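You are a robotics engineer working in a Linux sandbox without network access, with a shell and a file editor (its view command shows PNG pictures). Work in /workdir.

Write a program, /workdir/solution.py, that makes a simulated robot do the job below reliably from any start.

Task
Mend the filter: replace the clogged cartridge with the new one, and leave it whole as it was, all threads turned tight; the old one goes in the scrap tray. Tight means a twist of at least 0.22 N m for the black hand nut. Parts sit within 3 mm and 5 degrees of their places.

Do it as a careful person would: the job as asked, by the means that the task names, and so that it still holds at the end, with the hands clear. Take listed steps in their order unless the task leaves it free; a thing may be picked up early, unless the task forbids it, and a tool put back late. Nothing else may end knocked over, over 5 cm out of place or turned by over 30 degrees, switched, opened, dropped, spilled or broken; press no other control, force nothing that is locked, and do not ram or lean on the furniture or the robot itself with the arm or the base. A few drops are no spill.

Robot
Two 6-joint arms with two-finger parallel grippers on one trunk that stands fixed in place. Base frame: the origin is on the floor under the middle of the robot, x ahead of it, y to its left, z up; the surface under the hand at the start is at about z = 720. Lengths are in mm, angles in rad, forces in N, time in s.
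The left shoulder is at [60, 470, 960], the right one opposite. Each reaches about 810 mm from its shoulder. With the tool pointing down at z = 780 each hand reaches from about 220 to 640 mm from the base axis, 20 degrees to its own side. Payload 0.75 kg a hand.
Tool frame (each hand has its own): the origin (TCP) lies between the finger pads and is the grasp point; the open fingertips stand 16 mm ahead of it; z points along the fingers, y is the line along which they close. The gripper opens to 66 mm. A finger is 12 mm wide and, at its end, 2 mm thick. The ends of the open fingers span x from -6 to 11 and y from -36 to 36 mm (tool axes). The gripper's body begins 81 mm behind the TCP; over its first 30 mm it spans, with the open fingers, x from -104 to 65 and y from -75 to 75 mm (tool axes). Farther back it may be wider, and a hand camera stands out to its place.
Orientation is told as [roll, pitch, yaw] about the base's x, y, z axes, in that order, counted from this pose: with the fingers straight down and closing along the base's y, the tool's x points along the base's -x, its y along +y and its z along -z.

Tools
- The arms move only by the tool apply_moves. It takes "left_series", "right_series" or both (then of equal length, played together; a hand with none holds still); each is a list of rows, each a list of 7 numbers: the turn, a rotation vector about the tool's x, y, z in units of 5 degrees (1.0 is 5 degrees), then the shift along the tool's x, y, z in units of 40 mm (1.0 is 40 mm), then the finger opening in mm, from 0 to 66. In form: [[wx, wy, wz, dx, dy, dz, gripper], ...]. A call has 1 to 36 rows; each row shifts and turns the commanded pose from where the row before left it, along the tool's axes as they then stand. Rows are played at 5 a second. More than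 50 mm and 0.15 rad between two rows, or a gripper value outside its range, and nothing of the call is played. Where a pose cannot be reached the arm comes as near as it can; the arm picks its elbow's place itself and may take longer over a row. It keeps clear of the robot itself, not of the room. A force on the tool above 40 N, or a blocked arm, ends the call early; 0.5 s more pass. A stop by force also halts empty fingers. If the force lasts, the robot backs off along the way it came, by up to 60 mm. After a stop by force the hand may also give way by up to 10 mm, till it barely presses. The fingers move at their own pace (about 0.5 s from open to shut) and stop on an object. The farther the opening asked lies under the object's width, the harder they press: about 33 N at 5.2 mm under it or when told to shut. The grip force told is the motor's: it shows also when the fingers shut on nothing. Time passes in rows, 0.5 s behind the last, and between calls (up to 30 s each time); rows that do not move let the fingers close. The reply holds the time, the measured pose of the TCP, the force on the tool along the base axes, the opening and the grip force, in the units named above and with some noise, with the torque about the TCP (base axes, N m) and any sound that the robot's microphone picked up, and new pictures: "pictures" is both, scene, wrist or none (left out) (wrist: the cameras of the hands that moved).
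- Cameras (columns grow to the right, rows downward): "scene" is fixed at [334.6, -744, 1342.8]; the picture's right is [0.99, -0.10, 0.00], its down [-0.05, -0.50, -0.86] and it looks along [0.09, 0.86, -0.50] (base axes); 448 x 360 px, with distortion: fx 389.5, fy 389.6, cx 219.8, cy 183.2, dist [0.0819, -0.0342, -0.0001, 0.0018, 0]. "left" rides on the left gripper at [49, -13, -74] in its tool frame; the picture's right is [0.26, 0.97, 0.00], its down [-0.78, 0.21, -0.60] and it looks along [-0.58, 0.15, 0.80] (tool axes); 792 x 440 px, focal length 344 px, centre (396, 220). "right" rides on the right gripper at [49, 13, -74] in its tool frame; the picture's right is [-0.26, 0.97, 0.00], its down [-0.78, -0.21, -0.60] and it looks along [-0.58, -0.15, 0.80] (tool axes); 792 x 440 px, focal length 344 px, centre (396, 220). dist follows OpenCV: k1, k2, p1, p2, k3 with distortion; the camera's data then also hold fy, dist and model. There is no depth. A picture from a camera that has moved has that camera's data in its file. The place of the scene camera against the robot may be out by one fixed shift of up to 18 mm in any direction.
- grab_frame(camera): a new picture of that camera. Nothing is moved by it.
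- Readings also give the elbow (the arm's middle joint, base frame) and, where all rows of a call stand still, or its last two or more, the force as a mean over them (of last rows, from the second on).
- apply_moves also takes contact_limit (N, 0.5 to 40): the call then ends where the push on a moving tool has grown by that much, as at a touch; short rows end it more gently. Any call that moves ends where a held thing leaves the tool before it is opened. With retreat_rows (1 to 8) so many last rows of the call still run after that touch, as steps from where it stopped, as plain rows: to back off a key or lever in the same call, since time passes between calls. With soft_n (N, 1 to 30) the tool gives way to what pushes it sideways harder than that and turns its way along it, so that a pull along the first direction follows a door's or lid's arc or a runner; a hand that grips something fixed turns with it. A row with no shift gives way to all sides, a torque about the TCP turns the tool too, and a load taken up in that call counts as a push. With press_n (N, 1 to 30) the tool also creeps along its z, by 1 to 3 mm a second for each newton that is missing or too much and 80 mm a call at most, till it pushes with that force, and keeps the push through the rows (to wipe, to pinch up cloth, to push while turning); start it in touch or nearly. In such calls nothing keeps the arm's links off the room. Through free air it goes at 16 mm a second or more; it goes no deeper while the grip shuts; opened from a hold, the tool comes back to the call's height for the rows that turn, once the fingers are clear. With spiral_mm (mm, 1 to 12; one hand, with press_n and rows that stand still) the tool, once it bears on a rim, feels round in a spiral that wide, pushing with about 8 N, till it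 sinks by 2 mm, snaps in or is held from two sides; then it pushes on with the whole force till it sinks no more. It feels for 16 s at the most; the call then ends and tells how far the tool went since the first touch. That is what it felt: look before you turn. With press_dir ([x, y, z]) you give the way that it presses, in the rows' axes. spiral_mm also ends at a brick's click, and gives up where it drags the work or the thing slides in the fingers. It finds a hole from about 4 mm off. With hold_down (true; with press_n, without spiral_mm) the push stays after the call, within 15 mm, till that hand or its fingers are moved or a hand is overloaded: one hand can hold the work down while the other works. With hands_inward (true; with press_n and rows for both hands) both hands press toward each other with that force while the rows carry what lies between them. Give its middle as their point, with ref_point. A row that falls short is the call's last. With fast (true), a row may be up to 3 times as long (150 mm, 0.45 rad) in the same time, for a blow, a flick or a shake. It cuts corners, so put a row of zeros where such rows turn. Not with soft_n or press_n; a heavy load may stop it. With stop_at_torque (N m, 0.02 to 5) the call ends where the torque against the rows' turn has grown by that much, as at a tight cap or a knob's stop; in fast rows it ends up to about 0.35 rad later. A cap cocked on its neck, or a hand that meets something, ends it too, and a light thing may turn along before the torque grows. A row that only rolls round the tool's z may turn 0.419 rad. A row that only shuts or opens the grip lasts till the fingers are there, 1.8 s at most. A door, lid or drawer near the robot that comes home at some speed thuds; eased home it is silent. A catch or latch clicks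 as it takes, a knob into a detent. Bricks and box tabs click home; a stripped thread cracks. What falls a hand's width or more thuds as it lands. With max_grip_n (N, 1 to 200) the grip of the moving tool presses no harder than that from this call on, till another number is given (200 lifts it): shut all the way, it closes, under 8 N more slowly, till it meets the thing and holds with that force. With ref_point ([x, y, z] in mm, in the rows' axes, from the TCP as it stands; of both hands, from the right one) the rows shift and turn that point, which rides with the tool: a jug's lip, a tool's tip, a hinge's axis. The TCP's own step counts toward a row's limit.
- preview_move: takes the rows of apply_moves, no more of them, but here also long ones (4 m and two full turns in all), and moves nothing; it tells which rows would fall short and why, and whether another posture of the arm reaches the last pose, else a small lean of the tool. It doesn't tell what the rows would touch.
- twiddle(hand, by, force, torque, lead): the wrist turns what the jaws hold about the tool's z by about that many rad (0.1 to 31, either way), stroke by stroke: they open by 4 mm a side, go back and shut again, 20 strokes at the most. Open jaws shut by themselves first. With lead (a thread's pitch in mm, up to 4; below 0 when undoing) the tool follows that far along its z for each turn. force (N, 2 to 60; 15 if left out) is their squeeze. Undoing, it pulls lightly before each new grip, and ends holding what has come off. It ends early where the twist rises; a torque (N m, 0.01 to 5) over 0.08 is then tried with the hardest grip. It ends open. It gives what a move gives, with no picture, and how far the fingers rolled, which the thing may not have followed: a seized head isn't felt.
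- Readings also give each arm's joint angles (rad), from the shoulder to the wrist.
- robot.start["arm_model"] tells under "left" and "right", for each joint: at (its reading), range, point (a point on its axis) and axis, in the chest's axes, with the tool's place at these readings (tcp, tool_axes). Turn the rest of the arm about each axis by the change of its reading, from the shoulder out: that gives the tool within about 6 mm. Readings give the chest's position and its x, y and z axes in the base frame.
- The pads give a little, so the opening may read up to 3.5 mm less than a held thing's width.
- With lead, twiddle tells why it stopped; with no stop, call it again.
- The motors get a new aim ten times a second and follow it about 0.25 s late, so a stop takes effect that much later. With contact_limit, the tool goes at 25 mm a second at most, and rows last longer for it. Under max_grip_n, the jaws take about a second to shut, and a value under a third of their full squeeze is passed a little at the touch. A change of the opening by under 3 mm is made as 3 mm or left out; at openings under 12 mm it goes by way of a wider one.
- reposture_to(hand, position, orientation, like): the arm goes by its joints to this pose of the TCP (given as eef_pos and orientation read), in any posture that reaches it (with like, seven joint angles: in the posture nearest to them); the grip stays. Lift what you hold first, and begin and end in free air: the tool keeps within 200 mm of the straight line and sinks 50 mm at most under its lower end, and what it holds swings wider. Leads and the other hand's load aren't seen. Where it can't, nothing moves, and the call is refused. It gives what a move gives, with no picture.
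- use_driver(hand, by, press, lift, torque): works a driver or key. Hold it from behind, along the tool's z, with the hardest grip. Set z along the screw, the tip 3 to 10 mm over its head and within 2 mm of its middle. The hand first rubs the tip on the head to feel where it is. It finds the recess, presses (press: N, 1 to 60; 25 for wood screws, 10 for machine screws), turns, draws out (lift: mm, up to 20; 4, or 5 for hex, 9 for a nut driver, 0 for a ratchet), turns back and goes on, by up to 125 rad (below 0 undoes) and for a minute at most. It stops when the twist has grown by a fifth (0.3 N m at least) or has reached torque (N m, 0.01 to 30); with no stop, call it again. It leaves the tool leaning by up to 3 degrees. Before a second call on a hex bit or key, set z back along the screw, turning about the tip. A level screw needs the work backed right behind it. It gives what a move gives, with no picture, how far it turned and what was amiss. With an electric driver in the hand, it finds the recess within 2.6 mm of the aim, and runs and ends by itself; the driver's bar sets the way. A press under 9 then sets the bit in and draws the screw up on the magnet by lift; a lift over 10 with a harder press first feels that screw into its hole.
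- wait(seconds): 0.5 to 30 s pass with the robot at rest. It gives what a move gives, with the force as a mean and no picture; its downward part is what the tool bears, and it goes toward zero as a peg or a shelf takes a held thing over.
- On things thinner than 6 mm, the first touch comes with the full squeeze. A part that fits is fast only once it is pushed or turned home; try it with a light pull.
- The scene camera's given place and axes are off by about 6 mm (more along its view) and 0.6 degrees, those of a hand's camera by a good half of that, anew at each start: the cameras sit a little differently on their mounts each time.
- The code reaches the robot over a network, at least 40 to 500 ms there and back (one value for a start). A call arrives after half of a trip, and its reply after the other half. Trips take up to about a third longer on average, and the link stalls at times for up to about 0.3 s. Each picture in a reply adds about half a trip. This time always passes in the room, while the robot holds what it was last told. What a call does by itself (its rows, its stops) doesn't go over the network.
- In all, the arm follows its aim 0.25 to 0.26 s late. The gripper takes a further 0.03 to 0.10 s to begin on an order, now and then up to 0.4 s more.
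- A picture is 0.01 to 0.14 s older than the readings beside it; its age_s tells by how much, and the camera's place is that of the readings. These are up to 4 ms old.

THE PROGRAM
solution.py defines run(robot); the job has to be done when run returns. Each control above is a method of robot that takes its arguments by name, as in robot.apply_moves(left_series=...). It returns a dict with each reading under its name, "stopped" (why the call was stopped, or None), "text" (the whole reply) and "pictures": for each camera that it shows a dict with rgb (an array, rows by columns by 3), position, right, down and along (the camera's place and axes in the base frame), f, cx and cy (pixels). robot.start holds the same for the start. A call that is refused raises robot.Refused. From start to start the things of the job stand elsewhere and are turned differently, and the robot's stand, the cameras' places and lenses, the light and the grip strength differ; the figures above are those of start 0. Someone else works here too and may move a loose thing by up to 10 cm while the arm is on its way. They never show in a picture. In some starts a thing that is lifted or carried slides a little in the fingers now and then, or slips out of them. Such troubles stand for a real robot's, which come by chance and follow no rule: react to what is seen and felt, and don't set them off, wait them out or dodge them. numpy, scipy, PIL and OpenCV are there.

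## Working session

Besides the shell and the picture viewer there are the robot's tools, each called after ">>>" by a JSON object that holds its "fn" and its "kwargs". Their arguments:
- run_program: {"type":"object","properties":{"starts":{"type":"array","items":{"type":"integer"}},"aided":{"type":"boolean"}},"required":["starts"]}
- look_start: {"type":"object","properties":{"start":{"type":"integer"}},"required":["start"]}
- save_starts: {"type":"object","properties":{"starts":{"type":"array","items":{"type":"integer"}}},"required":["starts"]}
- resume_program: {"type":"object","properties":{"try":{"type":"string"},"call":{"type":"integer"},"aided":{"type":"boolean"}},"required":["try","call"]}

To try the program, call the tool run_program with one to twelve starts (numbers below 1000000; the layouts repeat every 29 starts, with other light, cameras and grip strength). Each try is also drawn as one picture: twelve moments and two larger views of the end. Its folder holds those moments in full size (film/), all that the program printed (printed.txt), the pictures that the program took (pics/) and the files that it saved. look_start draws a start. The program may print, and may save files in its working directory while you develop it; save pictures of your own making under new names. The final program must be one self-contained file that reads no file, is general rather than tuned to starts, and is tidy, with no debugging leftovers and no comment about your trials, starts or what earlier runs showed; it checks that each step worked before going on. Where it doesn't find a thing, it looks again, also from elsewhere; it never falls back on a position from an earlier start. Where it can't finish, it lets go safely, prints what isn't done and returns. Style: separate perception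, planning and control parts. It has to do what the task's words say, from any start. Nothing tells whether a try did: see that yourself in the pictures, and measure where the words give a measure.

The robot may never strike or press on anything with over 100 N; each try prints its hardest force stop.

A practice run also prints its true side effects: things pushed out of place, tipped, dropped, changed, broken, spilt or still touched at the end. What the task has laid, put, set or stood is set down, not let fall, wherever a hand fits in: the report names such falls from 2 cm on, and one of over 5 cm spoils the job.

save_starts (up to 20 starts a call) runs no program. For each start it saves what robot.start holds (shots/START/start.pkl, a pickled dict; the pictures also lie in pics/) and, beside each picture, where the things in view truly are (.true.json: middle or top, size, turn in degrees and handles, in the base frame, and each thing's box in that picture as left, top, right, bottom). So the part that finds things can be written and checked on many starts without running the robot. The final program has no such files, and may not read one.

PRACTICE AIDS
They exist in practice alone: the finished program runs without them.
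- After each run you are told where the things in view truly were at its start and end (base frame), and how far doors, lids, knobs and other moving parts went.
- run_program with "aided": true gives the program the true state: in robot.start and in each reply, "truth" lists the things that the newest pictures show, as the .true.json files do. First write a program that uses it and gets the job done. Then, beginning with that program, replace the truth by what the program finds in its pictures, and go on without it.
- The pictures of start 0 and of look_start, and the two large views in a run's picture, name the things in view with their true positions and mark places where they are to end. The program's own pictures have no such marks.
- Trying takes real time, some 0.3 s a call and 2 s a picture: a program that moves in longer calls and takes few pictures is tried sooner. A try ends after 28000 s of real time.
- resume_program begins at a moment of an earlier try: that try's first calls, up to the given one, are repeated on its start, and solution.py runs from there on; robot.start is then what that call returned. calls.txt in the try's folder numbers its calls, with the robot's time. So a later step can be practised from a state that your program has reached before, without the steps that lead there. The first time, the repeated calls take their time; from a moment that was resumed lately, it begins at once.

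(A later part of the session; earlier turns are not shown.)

```bash
cd /workdir && ls && wc -l src/*.py && ls dev bak && ls runs | tail -20
```

```text
bak
dev
pics
runs
shots
solution.py
src
start0
  129 src/10_geometry.py
  101 src/20_estimation.py
  166 src/30_shapes.py
  396 src/40_perception.py
  207 src/50_control.py
  262 src/60_planning.py
   98 src/70_job.py
  214 src/72_handling.py
  153 src/74_threading.py
  115 src/80_main.py
 1841 total
bak:
src_0929a
src_1229b
src_1229c
src_1229d
src_1229e
src_1229f

dev:
a1.py
a2.py
ba.py
ba2.py
bare.png
c1.py
cal.py
cams_007_start20.pkl
chk.py
col.py
core.py
devfit.py
devlog.py
drops.py
e1.py
e2.py
e3.py
e4.py
e5.py
e6.py
ed.py
eng.py
exp.py
fake.py
fing.py
fing2.py
fkt.py
full.py
fv.pkl
geo.pkl
inject.py
k1.py
k2.py
k3.py
k4.py
k5.py
k6.py
k7.py
k8.py
lib.py
m.png
m1.png
m2.png
mk.sh
mont.py
ov.py
p.sh
reach.py
sheet0.png
sheet1.png
sheet2.png
sid.py
sid2.py
sid3.py
sid4.py
sid5.py
sid6.py
sid7.py
snap.py
snapdata.py
t1.py
t2.py
t3.py
tab.py
tab2.py
tr.py
trk.py
trv.py
x1.py
x2.py
x3.py
x4.py
y1.py
y2.py
y3.py
y4.py
y5.py
y6.py
y7.py
y8.py
y9.py
z.py
027_start102
027_start109
027_start113
027_start145
028_start145
029_start145
030_start145
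031_start1016
031_start1018
031_start1019
031_start1021
031_start1022
031_start1023
031_start1024
031_start1025
032_start1022
032_start1025
033_start10
033_start2
033_start8
```

```bash
cd /workdir && cat src/10*.py src/20*.py src/30*.py
```

```text
"""Mend the water filter: nut off, housing off, swap the cartridge, housing on, nut tight.

Parts of this file: geometry, estimation, perception, control, planning, the job.
Lengths are in mm and angles in rad; a pose is a 4 x 4 matrix in the robot's base frame.
"""
from itertools import product

import cv2
import numpy as np
from scipy.linalg import block_diag
from scipy.spatial.transform import Rotation


class Trouble(Exception):
    """A step cannot be finished."""


class Lost(Trouble):
    """A thing is not, or no longer, where it was believed to be."""

    def __init__(self, thing, how):
        super().__init__(f"the {thing.name} {how}")
        self.thing = thing


# ======================================================================================
# Geometry
# ======================================================================================

TABLE = 720.0
UP = np.array([0.0, 0.0, 1.0])
FINGERS_DOWN = np.diag([-1.0, 1.0, -1.0])
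HANDS = ("left", "right")

SHOULDER = {"left": np.array([60.0, 470.0, 960.0]), "right": np.array([60.0, -470.0, 960.0])}
LINKS = np.array([[0, 0, 0], [0, 0, 0], [59.55, 0, 300], [0, 0, 300], [0, 0, 0], [0, 0, 0]])
JOINT_AXES = np.eye(3)[[2, 1, 1, 2, 1, 2]]
HAND_LENGTH = 199.7
UPPER_ARM, FOREARM = np.linalg.norm(LINKS[2:4], axis=1)
ELBOW_STRAIGHT = np.arctan2(LINKS[2, 0], LINKS[2, 2])


def rot(vector):
    return cv2.Rodrigues(np.asarray(vector, float))[0]


def rotvec(matrix):
    return Rotation.from_matrix(matrix).as_rotvec()


def pose(position=(0, 0, 0), turn=(0, 0, 0)):
    """A pose from a position and a rotation vector or matrix."""
    result = np.eye(4)
    result[:3, :3] = turn if np.ndim(turn) == 2 else rot(turn)
    result[:3, 3] = position
    return result


def inverse(frame):
    return pose(-frame[:3, :3].T @ frame[:3, 3], frame[:3, :3].T)


def apply(frame, points):
    return np.asarray(points, float) @ frame[:3, :3].T + frame[:3, 3]


def difference(start, end):
    """Shift and turn from one pose to another, in the axes of the first."""
    step = inverse(start) @ end
    return np.r_[step[:3, 3], rotvec(step[:3, :3])]


def adjoint(frame):
    """Turns a small motion in the frame's own axes into one in the base frame."""
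    turn, result = frame[:3, :3], np.zeros((6, 6))
    result[:3, :3] = result[3:, 3:] = turn
    result[:3, 3:] = np.cross(frame[:3, 3], turn.T).T
    return result


def raised(frame, height):
    return pose(UP * height) @ frame


def lean(frame):
    """The angle between the frame's z axis and the upright line."""
    return np.arccos(min(abs(frame[2, 2]), 1.0))


def righted(frame):
    """The nearest turn whose z axis points up."""
    axis = np.cross(frame[:3, 2], UP)
    size = np.linalg.norm(axis)
    return rot(axis / max(size, 1e-9) * np.arctan2(size, frame[2, 2])) @ frame[:3, :3]


def blend(start, end, share):
    step = difference(start, end) * share
    return start @ pose(step[:3], step[3:])


def forward(joints):
    """The tool's pose from the shoulder, and the small motion that each joint gives."""
    frame, screws = np.eye(4), []
    for link, axis, angle in zip(LINKS, JOINT_AXES, joints):
        frame = frame @ pose(link, axis * angle)
        direction = frame[:3, :3] @ axis
        screws.append(np.r_[np.cross(frame[:3, 3], direction), direction])
    return frame @ pose(UP * HAND_LENGTH), np.array(screws).T


def backward(tool):
    """Joint angles, elbow up, for a tool pose from the shoulder; stretched out if too far."""
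    x, y, z = tool[:3, 3] - HAND_LENGTH * tool[:3, 2]
    cosine = (x * x + y * y + z * z - UPPER_ARM ** 2 - FOREARM ** 2) / (2 * UPPER_ARM * FOREARM)
    bend, waist = np.arccos(np.clip(cosine, -1, 1)), np.arctan2(y, x)
    upper = np.arctan2(np.hypot(x, y), z) - np.arctan2(FOREARM * np.sin(bend), UPPER_ARM + FOREARM * np.cos(bend))
    wrist = (rot(UP * waist) @ rot([0, upper + bend, 0])).T @ tool[:3, :3]
    return np.array([waist, upper - ELBOW_STRAIGHT, bend + ELBOW_STRAIGHT, np.arctan2(wrist[1, 2], wrist[0, 2]),
                     np.arccos(np.clip(wrist[2, 2], -1, 1)), np.arctan2(wrist[2, 1], -wrist[2, 0])])


def bearing(origin, point):
    return np.arctan2(point[1] - origin[1], point[0] - origin[0])


def tool_pose(position, heading, tilt=0.0, roll=0.0):
    """Fingers down, then tilted towards the heading and rolled about themselves."""
    return pose(position, rot(UP * heading) @ rot([0, -tilt, 0]) @ FINGERS_DOWN @ rot(UP * roll))


# ======================================================================================
# Estimation: one Kalman filter over the arms' errors and the things' poses
# ======================================================================================

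def spread(shift, turn):
    """Six standard deviations; either half may be given as one number or as three."""
    return np.r_[np.broadcast_to(shift, 3), np.broadcast_to(turn, 3)].astype(float)


class Belief:
    """The covariance of the errors of all frames, six numbers for each."""

    def __init__(self):
        self.frames = []
        self.covariance = np.zeros((0, 0))

    def add(self, frame, sigma):
        self.frames.append(frame)
        self.covariance = block_diag(self.covariance, np.diag(sigma ** 2))
        return slice(len(self.covariance) - 6, len(self.covariance))

    def save(self):
        return self.covariance.copy(), [(frame.parent, frame.local) for frame in self.frames]

    def restore(self, saved):
        self.covariance = saved[0].copy()
        for frame, (parent, local) in zip(self.frames, saved[1]):
            frame.parent, frame.local = parent, local

    def update(self, measure, stages):
        """Iterated update; returns by how many standard deviations the frames had to move.

        measure(stage) gives the Jacobian of what was measured, its information matrix and its pull.
        """
        total = np.zeros(len(self.covariance))
        for stage in stages:
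            jacobian, information, pull = measure(stage)
            cross = self.covariance @ jacobian.T
            weight = np.linalg.inv(np.eye(len(pull)) + information @ jacobian @ cross)
            force = weight @ (pull + information @ jacobian @ total)
            step, total = cross @ force - total, cross @ force
            for frame in self.frames:
                frame.correct(step[frame.index])
        self.covariance -= cross @ weight @ information @ cross.T
        self.covariance = (self.covariance + self.covariance.T) / 2
        return np.sqrt(max(force @ jacobian @ total, 0.0))


class Frame:
    """A pose against a parent frame (None: the room), known up to a small motion in its own axes."""

    def __init__(self, belief, parent, local, sigma):
        self.belief, self.parent, self.local = belief, parent, local
        self.index = belief.add(self, sigma)

    def pose(self):
        return self.parent.pose() @ self.local if self.parent else self.local

    def position(self):
        return self.pose()[:3, 3]

    def motions(self):
        return adjoint(self.pose())

    def jacobian(self):
        result = self.parent.jacobian() if self.parent else np.zeros((6, len(self.belief.covariance)))
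        result[:, self.index] += self.motions()
        return result

    def correct(self, step):
        self.local = self.local @ pose(step[:3], step[3:])

    def loosen(self, sigma):
        self.belief.covariance[self.index, self.index] += np.diag(sigma ** 2)

    def reset(self, parent, local, sigma):
        self.parent, self.local = parent, local
        self.belief.covariance[self.index] = self.belief.covariance[:, self.index] = 0
        self.loosen(sigma)


class Linkage(Frame):
    """The end of an arm: its joints are read with fixed offsets, which are what is estimated."""

    def __init__(self, belief, shoulder, sigma):
        super().__init__(belief, shoulder, np.zeros(6), sigma)
        self.reading = np.zeros(6)

    def pose(self):
        return self.parent.pose() @ forward(self.reading + self.local)[0]

    def motions(self):
        return adjoint(self.parent.pose()) @ forward(self.reading + self.local)[1]

    def correct(self, step):
        self.local = self.local + step

    def reading_for(self, tool):
        return backward(inverse(self.parent.pose()) @ tool) - self.local


# ======================================================================================
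# Perception, part 1: the shapes and colours of the things
# ======================================================================================

# Mean and spread of ln(blue/green), ln(red/green) and ln(green), each less that of the table top.
COLOURS = {
    "wood": ((0.00, 0.00, -0.05), (0.08, 0.05, 0.35)),
    "pale": ((0.40, -0.11, 0.25), (0.14, 0.08, 0.28)),
    "dark": ((0.50, -0.14, -1.15), (0.14, 0.09, 0.45)),
    "blue": ((0.97, -0.59, -0.70), (0.16, 0.14, 0.50)),
    "red": ((0.40, 0.93, -1.10), (0.22, 0.22, 0.50)),
    "brown": ((0.15, 0.22, -0.50), (0.12, 0.09, 0.40)),
}
SIDES = np.array([[np.cos(a), np.sin(a), 0] for a in np.arange(16) * np.pi / 8] + [UP, -UP])


def rings(*profile, lobes=0.0):
    """Corners of a round piece from (radius, height) pairs; lobes makes it six-sided."""
    angle = np.arange(48) * np.pi / 24
    scale = 1 - lobes * np.cos(3 * angle) ** 2
    return np.vstack([np.c_[r * scale * np.cos(angle), r * scale * np.sin(angle), 0 * angle + z] for r, z in profile])


def block(x_range, y_range, corner, *profile):
    """Corners of a box with round upright edges, from (inset, height) pairs."""
    angle = (np.linspace(0, 1, 8) + np.arange(4)[:, None]).ravel() * np.pi / 2
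    x = np.where(np.repeat([1, 0, 0, 1], 8), x_range[1] - corner, x_range[0] + corner)
    y = np.where(np.repeat([1, 1, 0, 0], 8), y_range[1] - corner, y_range[0] + corner)
    return np.vstack([np.c_[x + (corner - inset) * np.cos(angle), y + (corner - inset) * np.sin(angle), 0 * angle + z]
                      for inset, z in profile])


class Part:
    """A convex piece of a thing. One without a colour is not looked for, but it hides and obstructs."""

    def __init__(self, points, colour=None):
        self.points, self.colour = points, colour
        self.extent = (points @ SIDES.T).max(0)
        self.skin = points[::max(1, len(points) // 32)]

    def distances(self, points):
        """How far points in the thing's frame lie outside each bounding plane."""
        return points @ SIDES.T - self.extent

    def hides(self, eye, points, margin):
        near, far = self.distances(eye) - margin, self.distances(points) - margin
        crossing = near / np.where(near == far, 1e-9, near - far)
        enters = np.where(near > 0, np.where(far > 0, np.inf, crossing), 0).max(1)
        leaves = np.where((near <= 0) & (far > 0), crossing, 1).min(1)
        return enters <= leaves


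def cartridge_parts(colour):
    return [Part(rings((21.6, 0), (21.85, 0.3), (21.85, 5.4)), "dark"), Part(rings((21.5, 5.4), (21.5, 94.6)), colour),
            Part(rings((21.85, 94.6), (21.85, 99.7), (21.6, 100)), "dark")]


# Every thing has its origin in the middle of its underside; the base has it under the rod.
SHAPES = {
    "base": [Part(block((-55, 95.4), (-50, 50), 18.7, (2.5, 0), (0, 2.3), (0, 23), (2.9, 26)), "pale"),
             Part(rings((4, 26), (4, 154))),
             Part(block((62, 78), (-8, 8), 7, (0, 26), (0, 104))),
             Part(block((66, 142), (-6, 6), 5, (0, 68), (0, 104))),
             Part(block((14, 26), (50, 68), 1, (0, 7), (0, 19)))],
    "housing": [Part(rings((29.3, 0.6), (29.3, 6.9)), "blue"), Part(rings((28.5, 8), (28.5, 109))),
                Part(rings((29.8, 110), (29.8, 116.1), (27.9, 118)), "blue")],
    "nut": [Part(rings((10.1, 0), (10.1, 13.4)), "dark"),
            Part(rings((18.7, 13.4), (18.7, 24.5), (16.7, 26), lobes=0.19), "dark")],
    "old cartridge": cartridge_parts("brown"),
    "new cartridge": cartridge_parts("pale"),
    "tray": [Part(block((-75, 75), (-69.7, 69.7), 11.5, (2.4, 0), (0, 32.3), (1.2, 33.5)), "red")],
}

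# Glossy sides can mirror the table and vanish against it; the rims of these top faces show then.
TOP_FACES = {
    "base": Part(block((-55, 95.4), (-50, 50), 18.7, (0.3, 24.2)), "pale"),
    "housing": Part(rings((29.6, 116.6)), "blue"),
    "nut": Part(rings((18.6, 24.5), lobes=0.19), "dark"),
}

# How high above the table each part's underside lies in the whole filter.
SEATS = {"old cartridge": 34.0, "new cartridge": 34.0, "housing": 26.0, "nut": 144.0}
# What the fingers read in a grip; the base is gripped by the housing that is screwed onto it.
WIDTH = {"nut": 35.5, "housing": 58.6, "base": 58.6, "old cartridge": 43.2, "new cartridge": 43.2}
ROD_TOP, TRAY_FLOOR, THREAD_PITCH, THREAD_LENGTH = 154.0, 4.0, 1.25, 7.6

# The hand, in the tool frame. A finger's points are given outwards from the face of its pad.
FINGER_TIP = np.array([[15.2, 15.7, -18], [8.7, 0.2, 15.6], [-1.2, -0.2, 14.56], [-15.7, 3.85, -24.9]])
FINGER_ROOT = np.array([[20, 34, -42], [20, 75, -55], [-27, 6, -55], [-20, 75, -62]])
GRIPPER_BODY = Part(block((-104, 65), (-75, 75), 20, (0, -200), (0, -81)))
CAMERA_BODY = Part(block((35, 80), (-36, 36), 5, (0, -105), (0, -62)))
CAMERA_MOUNT = {
    "left": pose([48.5, -12.8, -74.5], Rotation.from_matrix(
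        [[0.2559, -0.7759, -0.5766], [0.9667, 0.2053, 0.1528], [0, -0.5965, 0.8026]]).as_matrix()),
    "right": pose([48.6, 12.7, -73.7], Rotation.from_matrix(
        [[-0.2559, -0.7759, -0.5766], [0.9667, -0.2053, -0.1528], [0, -0.5965, 0.8026]]).as_matrix()),
}


def finger_points(points, gap, side):
    return (points + [0, gap / 2, 0]) * [1, side, 1]


def hand_parts(gap):
    sections = [[(-7, 12, 0, 8, 0), (-2, 9, 0, 2, 16)], [(-16, 16, 0, 19, -25), (-7, 12, 0, 8, 0)],
                [(-25, 22, 0, 42, -81), (-16, 16, 0, 19, -25)]]
    fingers = [np.array([[x, y, z] for x0, x1, y0, y1, z in section for x in (x0, x1) for y in (y0, y1)])
               for section in sections]
    return [GRIPPER_BODY, CAMERA_BODY] + [Part(finger_points(f, gap, side)) for f in fingers for side in (1, -1)]


class Thing(Frame):
    """A rigid thing of the job. It is unknown until it has been found."""

    def __init__(self, belief, name):
        super().__init__(belief, None, pose(), spread(0, 0))
        self.name, self.parts, self.known = name, SHAPES[name], False
        corners = np.vstack([part.points for part in self.parts])
        self.height, self.radius = corners[:, 2].max(), np.hypot(*corners[:, :2].T).max()

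    def outline(self, view):
        """For each coloured part: points on its outline (base frame), their outward normals, and the part."""
        frame, face = self.pose(), TOP_FACES.get(self.name)
        for part in self.parts + ([face] if face else []):
            corners = apply(frame, part.points)
            pixels, depth = view.project(corners)
            if part.colour and depth.min() > 15:
                if part is not face:
                    corners = corners[cv2.convexHull(pixels.astype(np.float32), returnPoints=False).ravel()]
                yield *view.trace(np.vstack([corners, corners[0]])), part


class Hand(Frame):
    """The tool frame, with the arm's chain of frames behind it and the camera's on it."""

    def __init__(self, belief, side):
        shoulder = Frame(belief, None, pose(SHOULDER[side]), spread(4, (0.015, 0.015, 0.001)))
        self.linkage = Linkage(belief, shoulder, np.array([0.02, 0.02, 0.02, 0.05, 0.035, 0.05]))
        super().__init__(belief, self.linkage, pose(), spread(0, 0))
        self.mount = Frame(belief, self, CAMERA_MOUNT[side], spread(3, 0.005))
        self.camera = Frame(belief, self.mount, pose(), spread(0, 0))
        self.name, self.gap = side, 66.0

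    @property
    def parts(self):
        return hand_parts(self.gap)

    def read(self, tool_reading):
        """Takes the pose that the motors tell. What the model leaves over wanders as the arm moves."""
        reading = backward(pose(-SHOULDER[self.name]) @ tool_reading)
        kept = np.exp(-np.linalg.norm(reading - self.linkage.reading) / 0.7)
        self.linkage.reading = reading
        self.local = blend(pose(), self.local, kept)
        self.belief.covariance[self.index] *= kept
        self.belief.covariance[:, self.index] *= kept
        self.loosen(spread(0.5, 0.0015) * np.sqrt(1 - kept ** 2))

    def reading_for(self, tool):
        return self.linkage.reading_for(tool @ inverse(self.local))

    def outline(self, view):
        for side in (1, -1):
            corners = finger_points(FINGER_TIP, self.gap, side)
            yield *view.trace(apply(self.pose(), corners)), Part(corners, "shade")
```

```bash
cd /workdir && cat src/40*.py
```

```text
# ======================================================================================
# Perception, part 2: fitting outlines to pictures
# ======================================================================================

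def sample(image, pixels):
    pixels = pixels.astype(np.float32)
    return cv2.remap(image, pixels[..., 0], pixels[..., 1], cv2.INTER_LINEAR, borderMode=cv2.BORDER_REPLICATE)


class View:
    """A picture of a hand's camera, with a likelihood map for each colour."""

    def __init__(self, picture, hand, wood):
        self.hand, self.focal = hand, picture["f"]
        self.centre = np.array([picture["cx"], picture["cy"]]) - 0.5
        self.image = cv2.GaussianBlur(picture["rgb"].astype(np.float32), (0, 0), 0.7)
        red, green, blue = np.moveaxis(np.log(self.image + 6), 2, 0)
        tints = np.dstack([blue - green, red - green, green])
        woody = (np.abs(tints[..., 0] + 0.57) < 0.17) & (np.abs(tints[..., 1] - 0.2) < 0.13) & (green > 4.2)
        self.wood = np.median(tints[woody], axis=0) if woody.mean() > 0.08 else wood
        scores = np.array([-0.5 * (((tints - np.float32(self.wood + mean)) / np.float32(sigma)) ** 2).sum(2)
                           for mean, sigma in COLOURS.values()])
        scores = np.exp(scores - scores.max(0))
        self.maps = dict(zip(COLOURS, scores / scores.sum(0)))
        self.maps["ground"] = self.maps["wood"] + self.maps["red"]  # the table top or the tray
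        self.maps["shade"] = np.clip(1.4 * (self.wood[2] - green) + 0.2, 0, 1).astype(np.float32)
        self.aim()
        self.mask_fingers()

    def aim(self):
        self.camera = self.hand.camera.pose()

    def project(self, points):
        local = apply(inverse(self.camera), points)
        return local[..., :2] / np.maximum(local[..., 2:], 1) * self.focal + self.centre, local[..., 2]

    def mask_fingers(self):
        covered = np.zeros(self.image.shape[:2], np.uint8)
        for side in (1, -1):
            corners = finger_points(np.vstack([FINGER_TIP, FINGER_ROOT]), self.hand.gap, side)
            pixels = self.project(apply(self.hand.pose(), corners))[0]
            cv2.fillConvexPoly(covered, cv2.convexHull(np.int32(np.clip(pixels, -5000, 5000))), 1)
        self.clear = cv2.dilate(covered, np.ones((11, 11), np.uint8)) == 0

    def shows(self, pixels, past_fingers=True):
        """Which pixels lie in the picture and are not covered by the hand's own fingers."""
        size = np.array(self.clear.shape[::-1])
        inside = ((pixels > 4) & (pixels < size - 5)).all(-1)
        column, row = np.moveaxis(np.clip(pixels, 0, size - 1).astype(int), -1, 0)
        return inside & self.clear[row, column] if past_fingers else inside

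    def trace(self, corners):
        """Points along a chain of corners, a few pixels apart, and the normals in the picture."""
        pixels = self.project(corners)[0]
        steps = np.diff(pixels, axis=0)
        lengths = np.linalg.norm(steps, axis=1) + 1e-9
        ends = np.cumsum(lengths)
        along = np.arange(1, ends[-1], max(3.5, ends[-1] / 300))
        k = np.searchsorted(ends, along)
        share = 1 - (ends[k] - along) / lengths[k]
        normals = steps[k, ::-1] * [1, -1] / lengths[k, None]
        normals *= np.sign(((pixels[k] - pixels.mean(0)) * normals).sum(1))[:, None]
        return corners[k] + (corners[k + 1] - corners[k]) * share[:, None], normals

    def profiles(self, image, pixels, normals, offsets):
        line = pixels[:, None] + normals[:, None] * offsets[:, None]
        tangents = (normals[:, ::-1] * [-1, 1])[:, None]
        return sum(sample(image, line + tangents * aside) for aside in (-1.3, 0, 1.3)) / 3

    def edges(self, pixels, normals, colour, reach):
        """How far along each normal the colour ends, and how well that shows (0 to 1).

        Glare can take the colour off a surface, so close to the expected place any sharp step counts in part.
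        """
        if reach > 3:
            offsets = np.arange(-reach - 2.0, reach + 2.1)
            values = self.profiles(self.maps[colour], pixels, normals, offsets)
            slopes, offsets = values[:, :-4] - values[:, 4:], offsets[2:-2]
            found = slopes.max(1) > 0.3
        else:
            offsets = np.arange(-reach - 2.0, reach + 2.1, 0.5)
            values = self.profiles(self.image, pixels, normals, offsets)
            contrast = values[:, offsets < -1.5].mean(1) - values[:, offsets > 1.5].mean(1)
            values = (values * contrast[:, None]).sum(2)
            slopes, offsets = values[:, :-2] - values[:, 2:], offsets[1:-1]
            sides = self.profiles(self.maps[colour], pixels, normals, np.array([-5.0, -3, 3, 5]))
            strength = (contrast ** 2).sum(1)
            coloured = sides[:, :2].max(1) - sides[:, 2:].min(1) > 0.35
            found = np.maximum(coloured & (strength > 12 ** 2), 0.6 * ((strength > 25 ** 2) & (slopes.max(1) > 0.25 * strength)))
        weighted = slopes * np.exp(-0.5 * (offsets / reach) ** 2)
        best = np.clip(weighted.argmax(1), 1, len(offsets) - 2)
        before, peak, after = (slopes[np.arange(len(best)), best + k] for k in (-1, 0, 1))
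        fraction = np.clip((before - after) / (2 * np.minimum(before - 2 * peak + after, -1e-6)), -1, 1)
        distances = offsets[best] + fraction * (offsets[1] - offsets[0])
        return distances, found * (np.abs(distances) < reach)


class Fit:
    """Moves the estimate so that the outlines of some things lie on the edges in a view."""

    REACHES = (20, 14, 10, 7, 5, 4, 3, 2, 2)

    def __init__(self, view, things, others):
        self.view, self.things, self.others = view, things, others
        self.count, self.support, self.surprise = 0, 0.0, 0.0

    def arcs(self):
        """The visible stretches of outline: (thing, part, points, pixels, normals)."""
        view, result = self.view, []
        view.aim()
        solids = [(other, inverse(other.pose()), other.parts) for other in self.others if other is not view.hand]
        for thing in self.things:
            for points, normals, part in thing.outline(view):
                pixels = view.project(points)[0]
                seen = view.shows(pixels, past_fingers=thing is not view.hand)
                for other, frame, solid in solids if thing is not view.hand else []:
                    eye, local = apply(frame, view.camera[:3, 3]), apply(frame, points)
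                    for piece in solid:
                        if piece is not part and seen.any():
                            seen[seen] = ~piece.hides(eye, local[seen], -0.7 if other in self.things else 1.5)
                if seen.sum() > 2:
                    result.append((thing, part, points[seen], pixels[seen], normals[seen]))
        return result

    def gradients(self, points, normals):
        """How each point's distance along its normal changes with a small motion of the thing."""
        local = apply(inverse(self.view.camera), points)
        slope = np.c_[normals, -(normals * local[:, :2]).sum(1) / local[:, 2]] * self.view.focal / local[:, 2:]
        slope = slope @ self.view.camera[:3, :3].T
        return np.c_[slope, np.cross(points, slope)]

    def jacobian(self, thing):
        return thing.jacobian() - self.view.hand.camera.jacobian()

    def uncertainty(self, arcs):
        """Three standard deviations of the outline's place, in pixels."""
        worst = 0.0
        for thing, _, points, _, normals in arcs:
            rows = self.gradients(points[::3], normals[::3]) @ self.jacobian(thing)
            worst = max(worst, ((rows @ thing.belief.covariance) * rows).sum(1).max())
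        return 3 * np.sqrt(worst)

    def contrast(self):
        """How well the outlines, as they lie now, part their colours from the surroundings."""
        offsets = np.array([-10.0, -6, -2, 2, 6, 10])
        steps = [self.view.profiles(self.view.maps[part.colour], pixels, normals, offsets) @ -np.sign(offsets)
                 for _, part, _, pixels, normals in self.arcs()]
        return sum(map(np.sum, steps)) / np.sqrt(1 + sum(map(len, steps)))

    def best_shift(self, arcs, reach):
        steps = np.arange(-reach, reach + 1.0, 2)
        shifts = np.dstack(np.meshgrid(steps, steps)).reshape(-1, 1, 2)
        score = 0
        for _, part, _, pixels, normals in arcs:
            image = self.view.maps[part.colour]
            contrast = sample(image, pixels - 3 * normals + shifts) - sample(image, pixels + 3 * normals + shifts)
            score = score + contrast.sum(1) / np.sqrt(len(pixels))
        return shifts[np.argmax(score * (1 - 0.2 * (shifts ** 2).sum((1, 2)) / reach ** 2)), 0]

    def measure(self, stage):
        reach, shift = stage
        size = 6 * len(self.things)
        information, pull, hits = np.zeros((size, size)), np.zeros(size), []
        for thing, part, points, pixels, normals in self.arcs():
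            if shift is None:
                distances, found = self.view.edges(pixels, normals, part.colour, reach)
                scale = max(0.6, reach / 4)
                weights = found ** 2 / (1 + (distances / (2 * scale if reach > 3 else scale)) ** 2) / (2 * scale) ** 2
                hit = found * (np.abs(distances) < 1.2)
                hits.append(hit[hit > 0] if part in TOP_FACES.values() else hit)  # a rim need not show
            else:
                distances, weights = normals @ shift, np.full(len(points), 0.01)
            rows = self.gradients(points, normals)
            common = rows.T @ weights / (weights.sum() + 1 / 0.35 ** 2)  # blur widens a whole outline alike
            own = slice(6 * self.things.index(thing), 6 * self.things.index(thing) + 6)
            information[own, own] += rows.T @ (rows * weights[:, None]) - np.outer(common, rows.T @ weights)
            pull[own] += rows.T @ (weights * distances) - common * (weights @ distances)
        self.count = sum(map(len, hits))
        self.support = sum(map(np.sum, hits)) / max(self.count, 1)
        return np.vstack([self.jacobian(thing) for thing in self.things]), information, pull

    def run(self, least_support=0.5, reach=None):
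        """True if the things show where they are believed to be; None if too little of them can show."""
        belief, hand = self.view.hand.belief, self.view.hand
        saved = belief.save()
        hand.camera.reset(hand.mount, pose(), spread(0.15, 0.0012))
        arcs = self.arcs()
        if sum(len(arc[2]) for arc in arcs) < 20:
            return None
        reach = reach or np.clip(self.uncertainty(arcs), 4, 50)
        stages = [(r, None) for r in self.REACHES if r <= reach]
        if reach > 8:
            stages = [(reach, self.best_shift(arcs, reach))] + stages
        self.surprise = belief.update(self.measure, stages)
        if self.count >= 20 and self.support >= least_support and self.surprise < 6:
            return True
        belief.restore(saved)
        self.view.aim()
        return False


def stances(thing):
    """The turns in which a thing may stand on the table."""
    count, span = {"base": (24, 2 * np.pi), "tray": (10, np.pi), "nut": (3, np.pi / 3)}.get(thing.name, (1, 0))
    return [pose(UP * TABLE, UP * span * k / count) for k in range(count)]


def flipped(thing, former):
    """The plate's outline is the same after half a turn; one that has been moved has not been turned so far."""
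    return thing.name == "base" and former[:3, 3].any() and former[:3, 0] @ thing.pose()[:3, 0] < 0


def colour_patches(group):
    """Points, in the first thing's frame, at which a colour should show: in the parts, and round the foot."""
    root, patches = group[0], []
    for thing in group:
        for part in thing.parts:
            if part.colour:
                middle, picked = part.points.mean(0), part.points[np.arange(16) * 37 % len(part.points)]
                inner = middle + (picked - middle) * np.tile([[0.6], [0.85]], (8, 1))
                patches.append((apply(inverse(root.pose()) @ thing.pose(), inner), part.colour))
    foot = np.vstack([part.points for part in root.parts if part.colour])
    apron = (foot[(foot @ SIDES[:16].T).argmax(0)] + 12 * SIDES[:16]) * [1, 1, 0]
    return patches + [(apron, "ground" if root.name == "old cartridge" else "wood")]


def candidates(view, group, near, radius, count=4):
    """The poses on the table at which the picture best has the colours of a thing and what it carries."""
    steps = np.arange(-radius, radius + 1, 7.0)
    grid = np.stack(np.meshgrid(near[0] + steps, near[1] + steps, [0.0]), -1).reshape(-1, 3)
    grid = grid[(grid[:, 0] > 200) & view.shows(view.project(grid + UP * (TABLE + 20))[0])]
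    patches, turns = colour_patches(group), stances(group[0])
    scores = np.zeros((len(turns), len(grid)))
    for score, turn in zip(scores, turns):
        alive = np.arange(len(grid))
        for points, colour in patches:
            if len(alive):
                pixels = view.project(grid[alive, None] + apply(turn, points))[0]
                seen = view.shows(pixels)
                match = (sample(view.maps[colour], pixels) * seen).sum(1) / np.maximum(seen.sum(1), 1)
                score[alive] += seen.mean(1) * np.log((0.1 + match) / 0.4)
                alive = alive[score[alive] > -1.0]
    result = []
    while len(result) < count and scores.size and scores.max() > 0.6:
        turn, place = np.unravel_index(scores.argmax(), scores.shape)
        result.append(pose(grid[place]) @ turns[turn])
        scores[:, np.linalg.norm(grid - grid[place], axis=1) < 25] = 0
    return result


class Scene:
    """What is known of the things and the hands, kept up to date from pictures."""

    ON_TABLE = np.array([1.0, 1.0, 0.0, 0.0, 0.0, 1.0])

    def __init__(self):
        self.belief = Belief()
        self.hands = {side: Hand(self.belief, side) for side in HANDS}
        self.things = {name: Thing(self.belief, name) for name in SHAPES}
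        self.wood = {side: np.array([-0.54, 0.2, 4.95]) for side in HANDS}
        self.cells = np.stack(np.meshgrid(np.arange(180, 760, 10.0), np.arange(-560, 480, 10.0), [TABLE]), -1)[:, :, 0]
        self.bare = np.zeros(self.cells.shape[:2], bool)
        base = self.things["base"]
        for name, height in SEATS.items():
            if name != "new cartridge":
                self.things[name].reset(base, pose(UP * height), spread((0.5, 0.5, 0.2), (0.002, 0.002, 0.05)))

    def solids(self):
        return [thing for thing in self.things.values() if thing.known] + list(self.hands.values())

    def group(self, thing):
        """A thing together with what it carries."""
        return [thing] + [other for other in self.things.values() if other.parent is thing]

    def root(self, thing):
        """What a thing stands on or in; the thing itself if that is the table."""
        return thing.parent if isinstance(thing.parent, Thing) else thing

    def load(self, hand):
        return next((thing for thing in self.things.values() if thing.parent is hand), None)

    def forget(self, thing):
        """Keeps of a thing's place only that it is likely to be on the table nearby."""
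        thing.reset(None, pose(np.r_[thing.position()[:2], TABLE], righted(thing.pose())), spread(0, 0))
        for member in self.group(thing):
            member.known = False

    def view(self, side, picture):
        hand = self.hands[side]
        axes = Rotation.from_matrix(np.array([picture["right"], picture["down"], picture["along"]]).T)
        hand.read(pose(picture["position"], axes.as_matrix()) @ inverse(CAMERA_MOUNT[side]))
        hand.camera.reset(hand.mount, pose(), spread(0, 0))
        view = View(picture, hand, self.wood[side])
        self.wood[side] = view.wood
        return view

    def fit_fingers(self, view):
        """How the camera sits on its hand, by the open fingers' outline: (support, belief); nothing is changed.

        A lit pad has an inner edge that looks much like the outline, so the fit is begun from many sides.
        """
        saved = self.belief.save()
        best = (0.0, saved)
        for shift in product((-5, 0, 5), repeat=3):
            view.hand.mount.correct(np.r_[shift, 0, 0, 0])
            fit = Fit(view, [view.hand], [])
            if fit.run(reach=10) and fit.support > best[0]:
                best = (fit.support, self.belief.save())
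            self.belief.restore(saved)
        return best

    def best_turn(self, view, thing):
        """A thing's pose, turned about its own axis to where its outline best follows its colour."""
        start, scores = thing.local, []
        turned = [start @ pose(turn=UP * angle) for angle in np.arange(36) * np.pi / 18]
        for thing.local in turned:
            scores.append(Fit(view, [thing], self.solids()).contrast())
        thing.local = start
        return turned[np.argmax(scores)]

    def search(self, view, thing, near=(500, -50), radius=520):
        """Looks for a thing that stands somewhere on the table."""
        group, saved, former = self.group(thing), self.belief.save(), thing.pose()
        known, best = thing.known, (0.0, saved)
        for member in group:
            member.known = True
        for guess in candidates(view, group, near, radius):
            for _ in range(2):
                thing.reset(None, guess, self.ON_TABLE * spread(40, 0.3))
                fit = Fit(view, group, self.solids())
                found, score = fit.run(least_support=0.3, reach=20), fit.support ** 2 * np.sqrt(fit.count)
                if found and fit.support >= 0.6 and score > best[0] and not flipped(thing, former):
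                    best = (score, self.belief.save())
                guess = self.best_turn(view, thing) if found and thing.name == "base" else None
                self.belief.restore(saved)
                view.aim()
                if guess is None:
                    break
        self.belief.restore(best[1])
        view.aim()
        for member in group:
            member.known = known or best[0] > 0
        return bool(best[0] > 0)

    def search_rod(self, view, thing):
        """Looks whether a part that was lost over the rod has slid down it."""
        base, saved = self.things["base"], self.belief.save()
        local = inverse(base.pose()) @ thing.pose()
        if thing.name in SEATS and base.known and np.hypot(*local[:2, 3]) < 40:
            thing.reset(base, pose(UP * (SEATS[thing.name] + 3), local[:3, :3]), spread((1, 1, 5), (0.01, 0.01, 0.3)))
            thing.known = bool(Fit(view, [thing], self.solids()).run(least_support=0.62))
            if not thing.known:
                self.belief.restore(saved)
        return thing.known

    def restarts(self, view, thing, count):
        """Poses from which to fit a thing anew: it may have slid in the fingers, or slid or spun on the table."""
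        yield thing.local
        if thing.parent:
            yield from [thing.local @ pose(UP * -slid) for slid in (9, 18, 27, 36) if slid < thing.height]
        elif thing.name == "base" and count > 120:
            yield self.best_turn(view, thing)

    def check(self, view, thing):
        """Fits a thing where it is believed to be or, if it fits better there, to where it has slid, spun or gone."""
        group, before = self.group(thing), self.belief.save()
        fit = Fit(view, group, self.solids())
        found = fit.run(least_support=0.4)
        if found is None or found and fit.support > 0.7:
            return found
        best, least = self.belief.save(), max(0.58 + 7 / max(fit.count, 20), found * fit.support + 0.12)
        self.belief.restore(before)
        for thing.local in self.restarts(view, thing, fit.count):
            thing.loosen(spread(4, 0.08) if thing.parent else self.ON_TABLE * spread(10, 0.1))
            again = Fit(view, group, self.solids())
            if again.run(least_support=least):
                found, best, least = True, self.belief.save(), again.support
            self.belief.restore(before)
            if least > 0.8 and found:
                break
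        self.belief.restore(best)
        view.aim()
        return found or (thing.parent is None and fit.support < 0.3 and self.search(view, thing, thing.position(), 130))

    def observe(self, view):
        """Checks every known thing against a view. Returns those that showed."""
        seen = []
        for thing in self.things.values():
            if thing.known and not isinstance(thing.parent, Thing) and self.check(view, thing):
                seen += self.group(thing)
        if seen:
            pixels = view.project(self.cells)[0]
            self.bare |= view.shows(pixels) & (sample(view.maps["wood"], pixels) > 0.7)
        return seen
```

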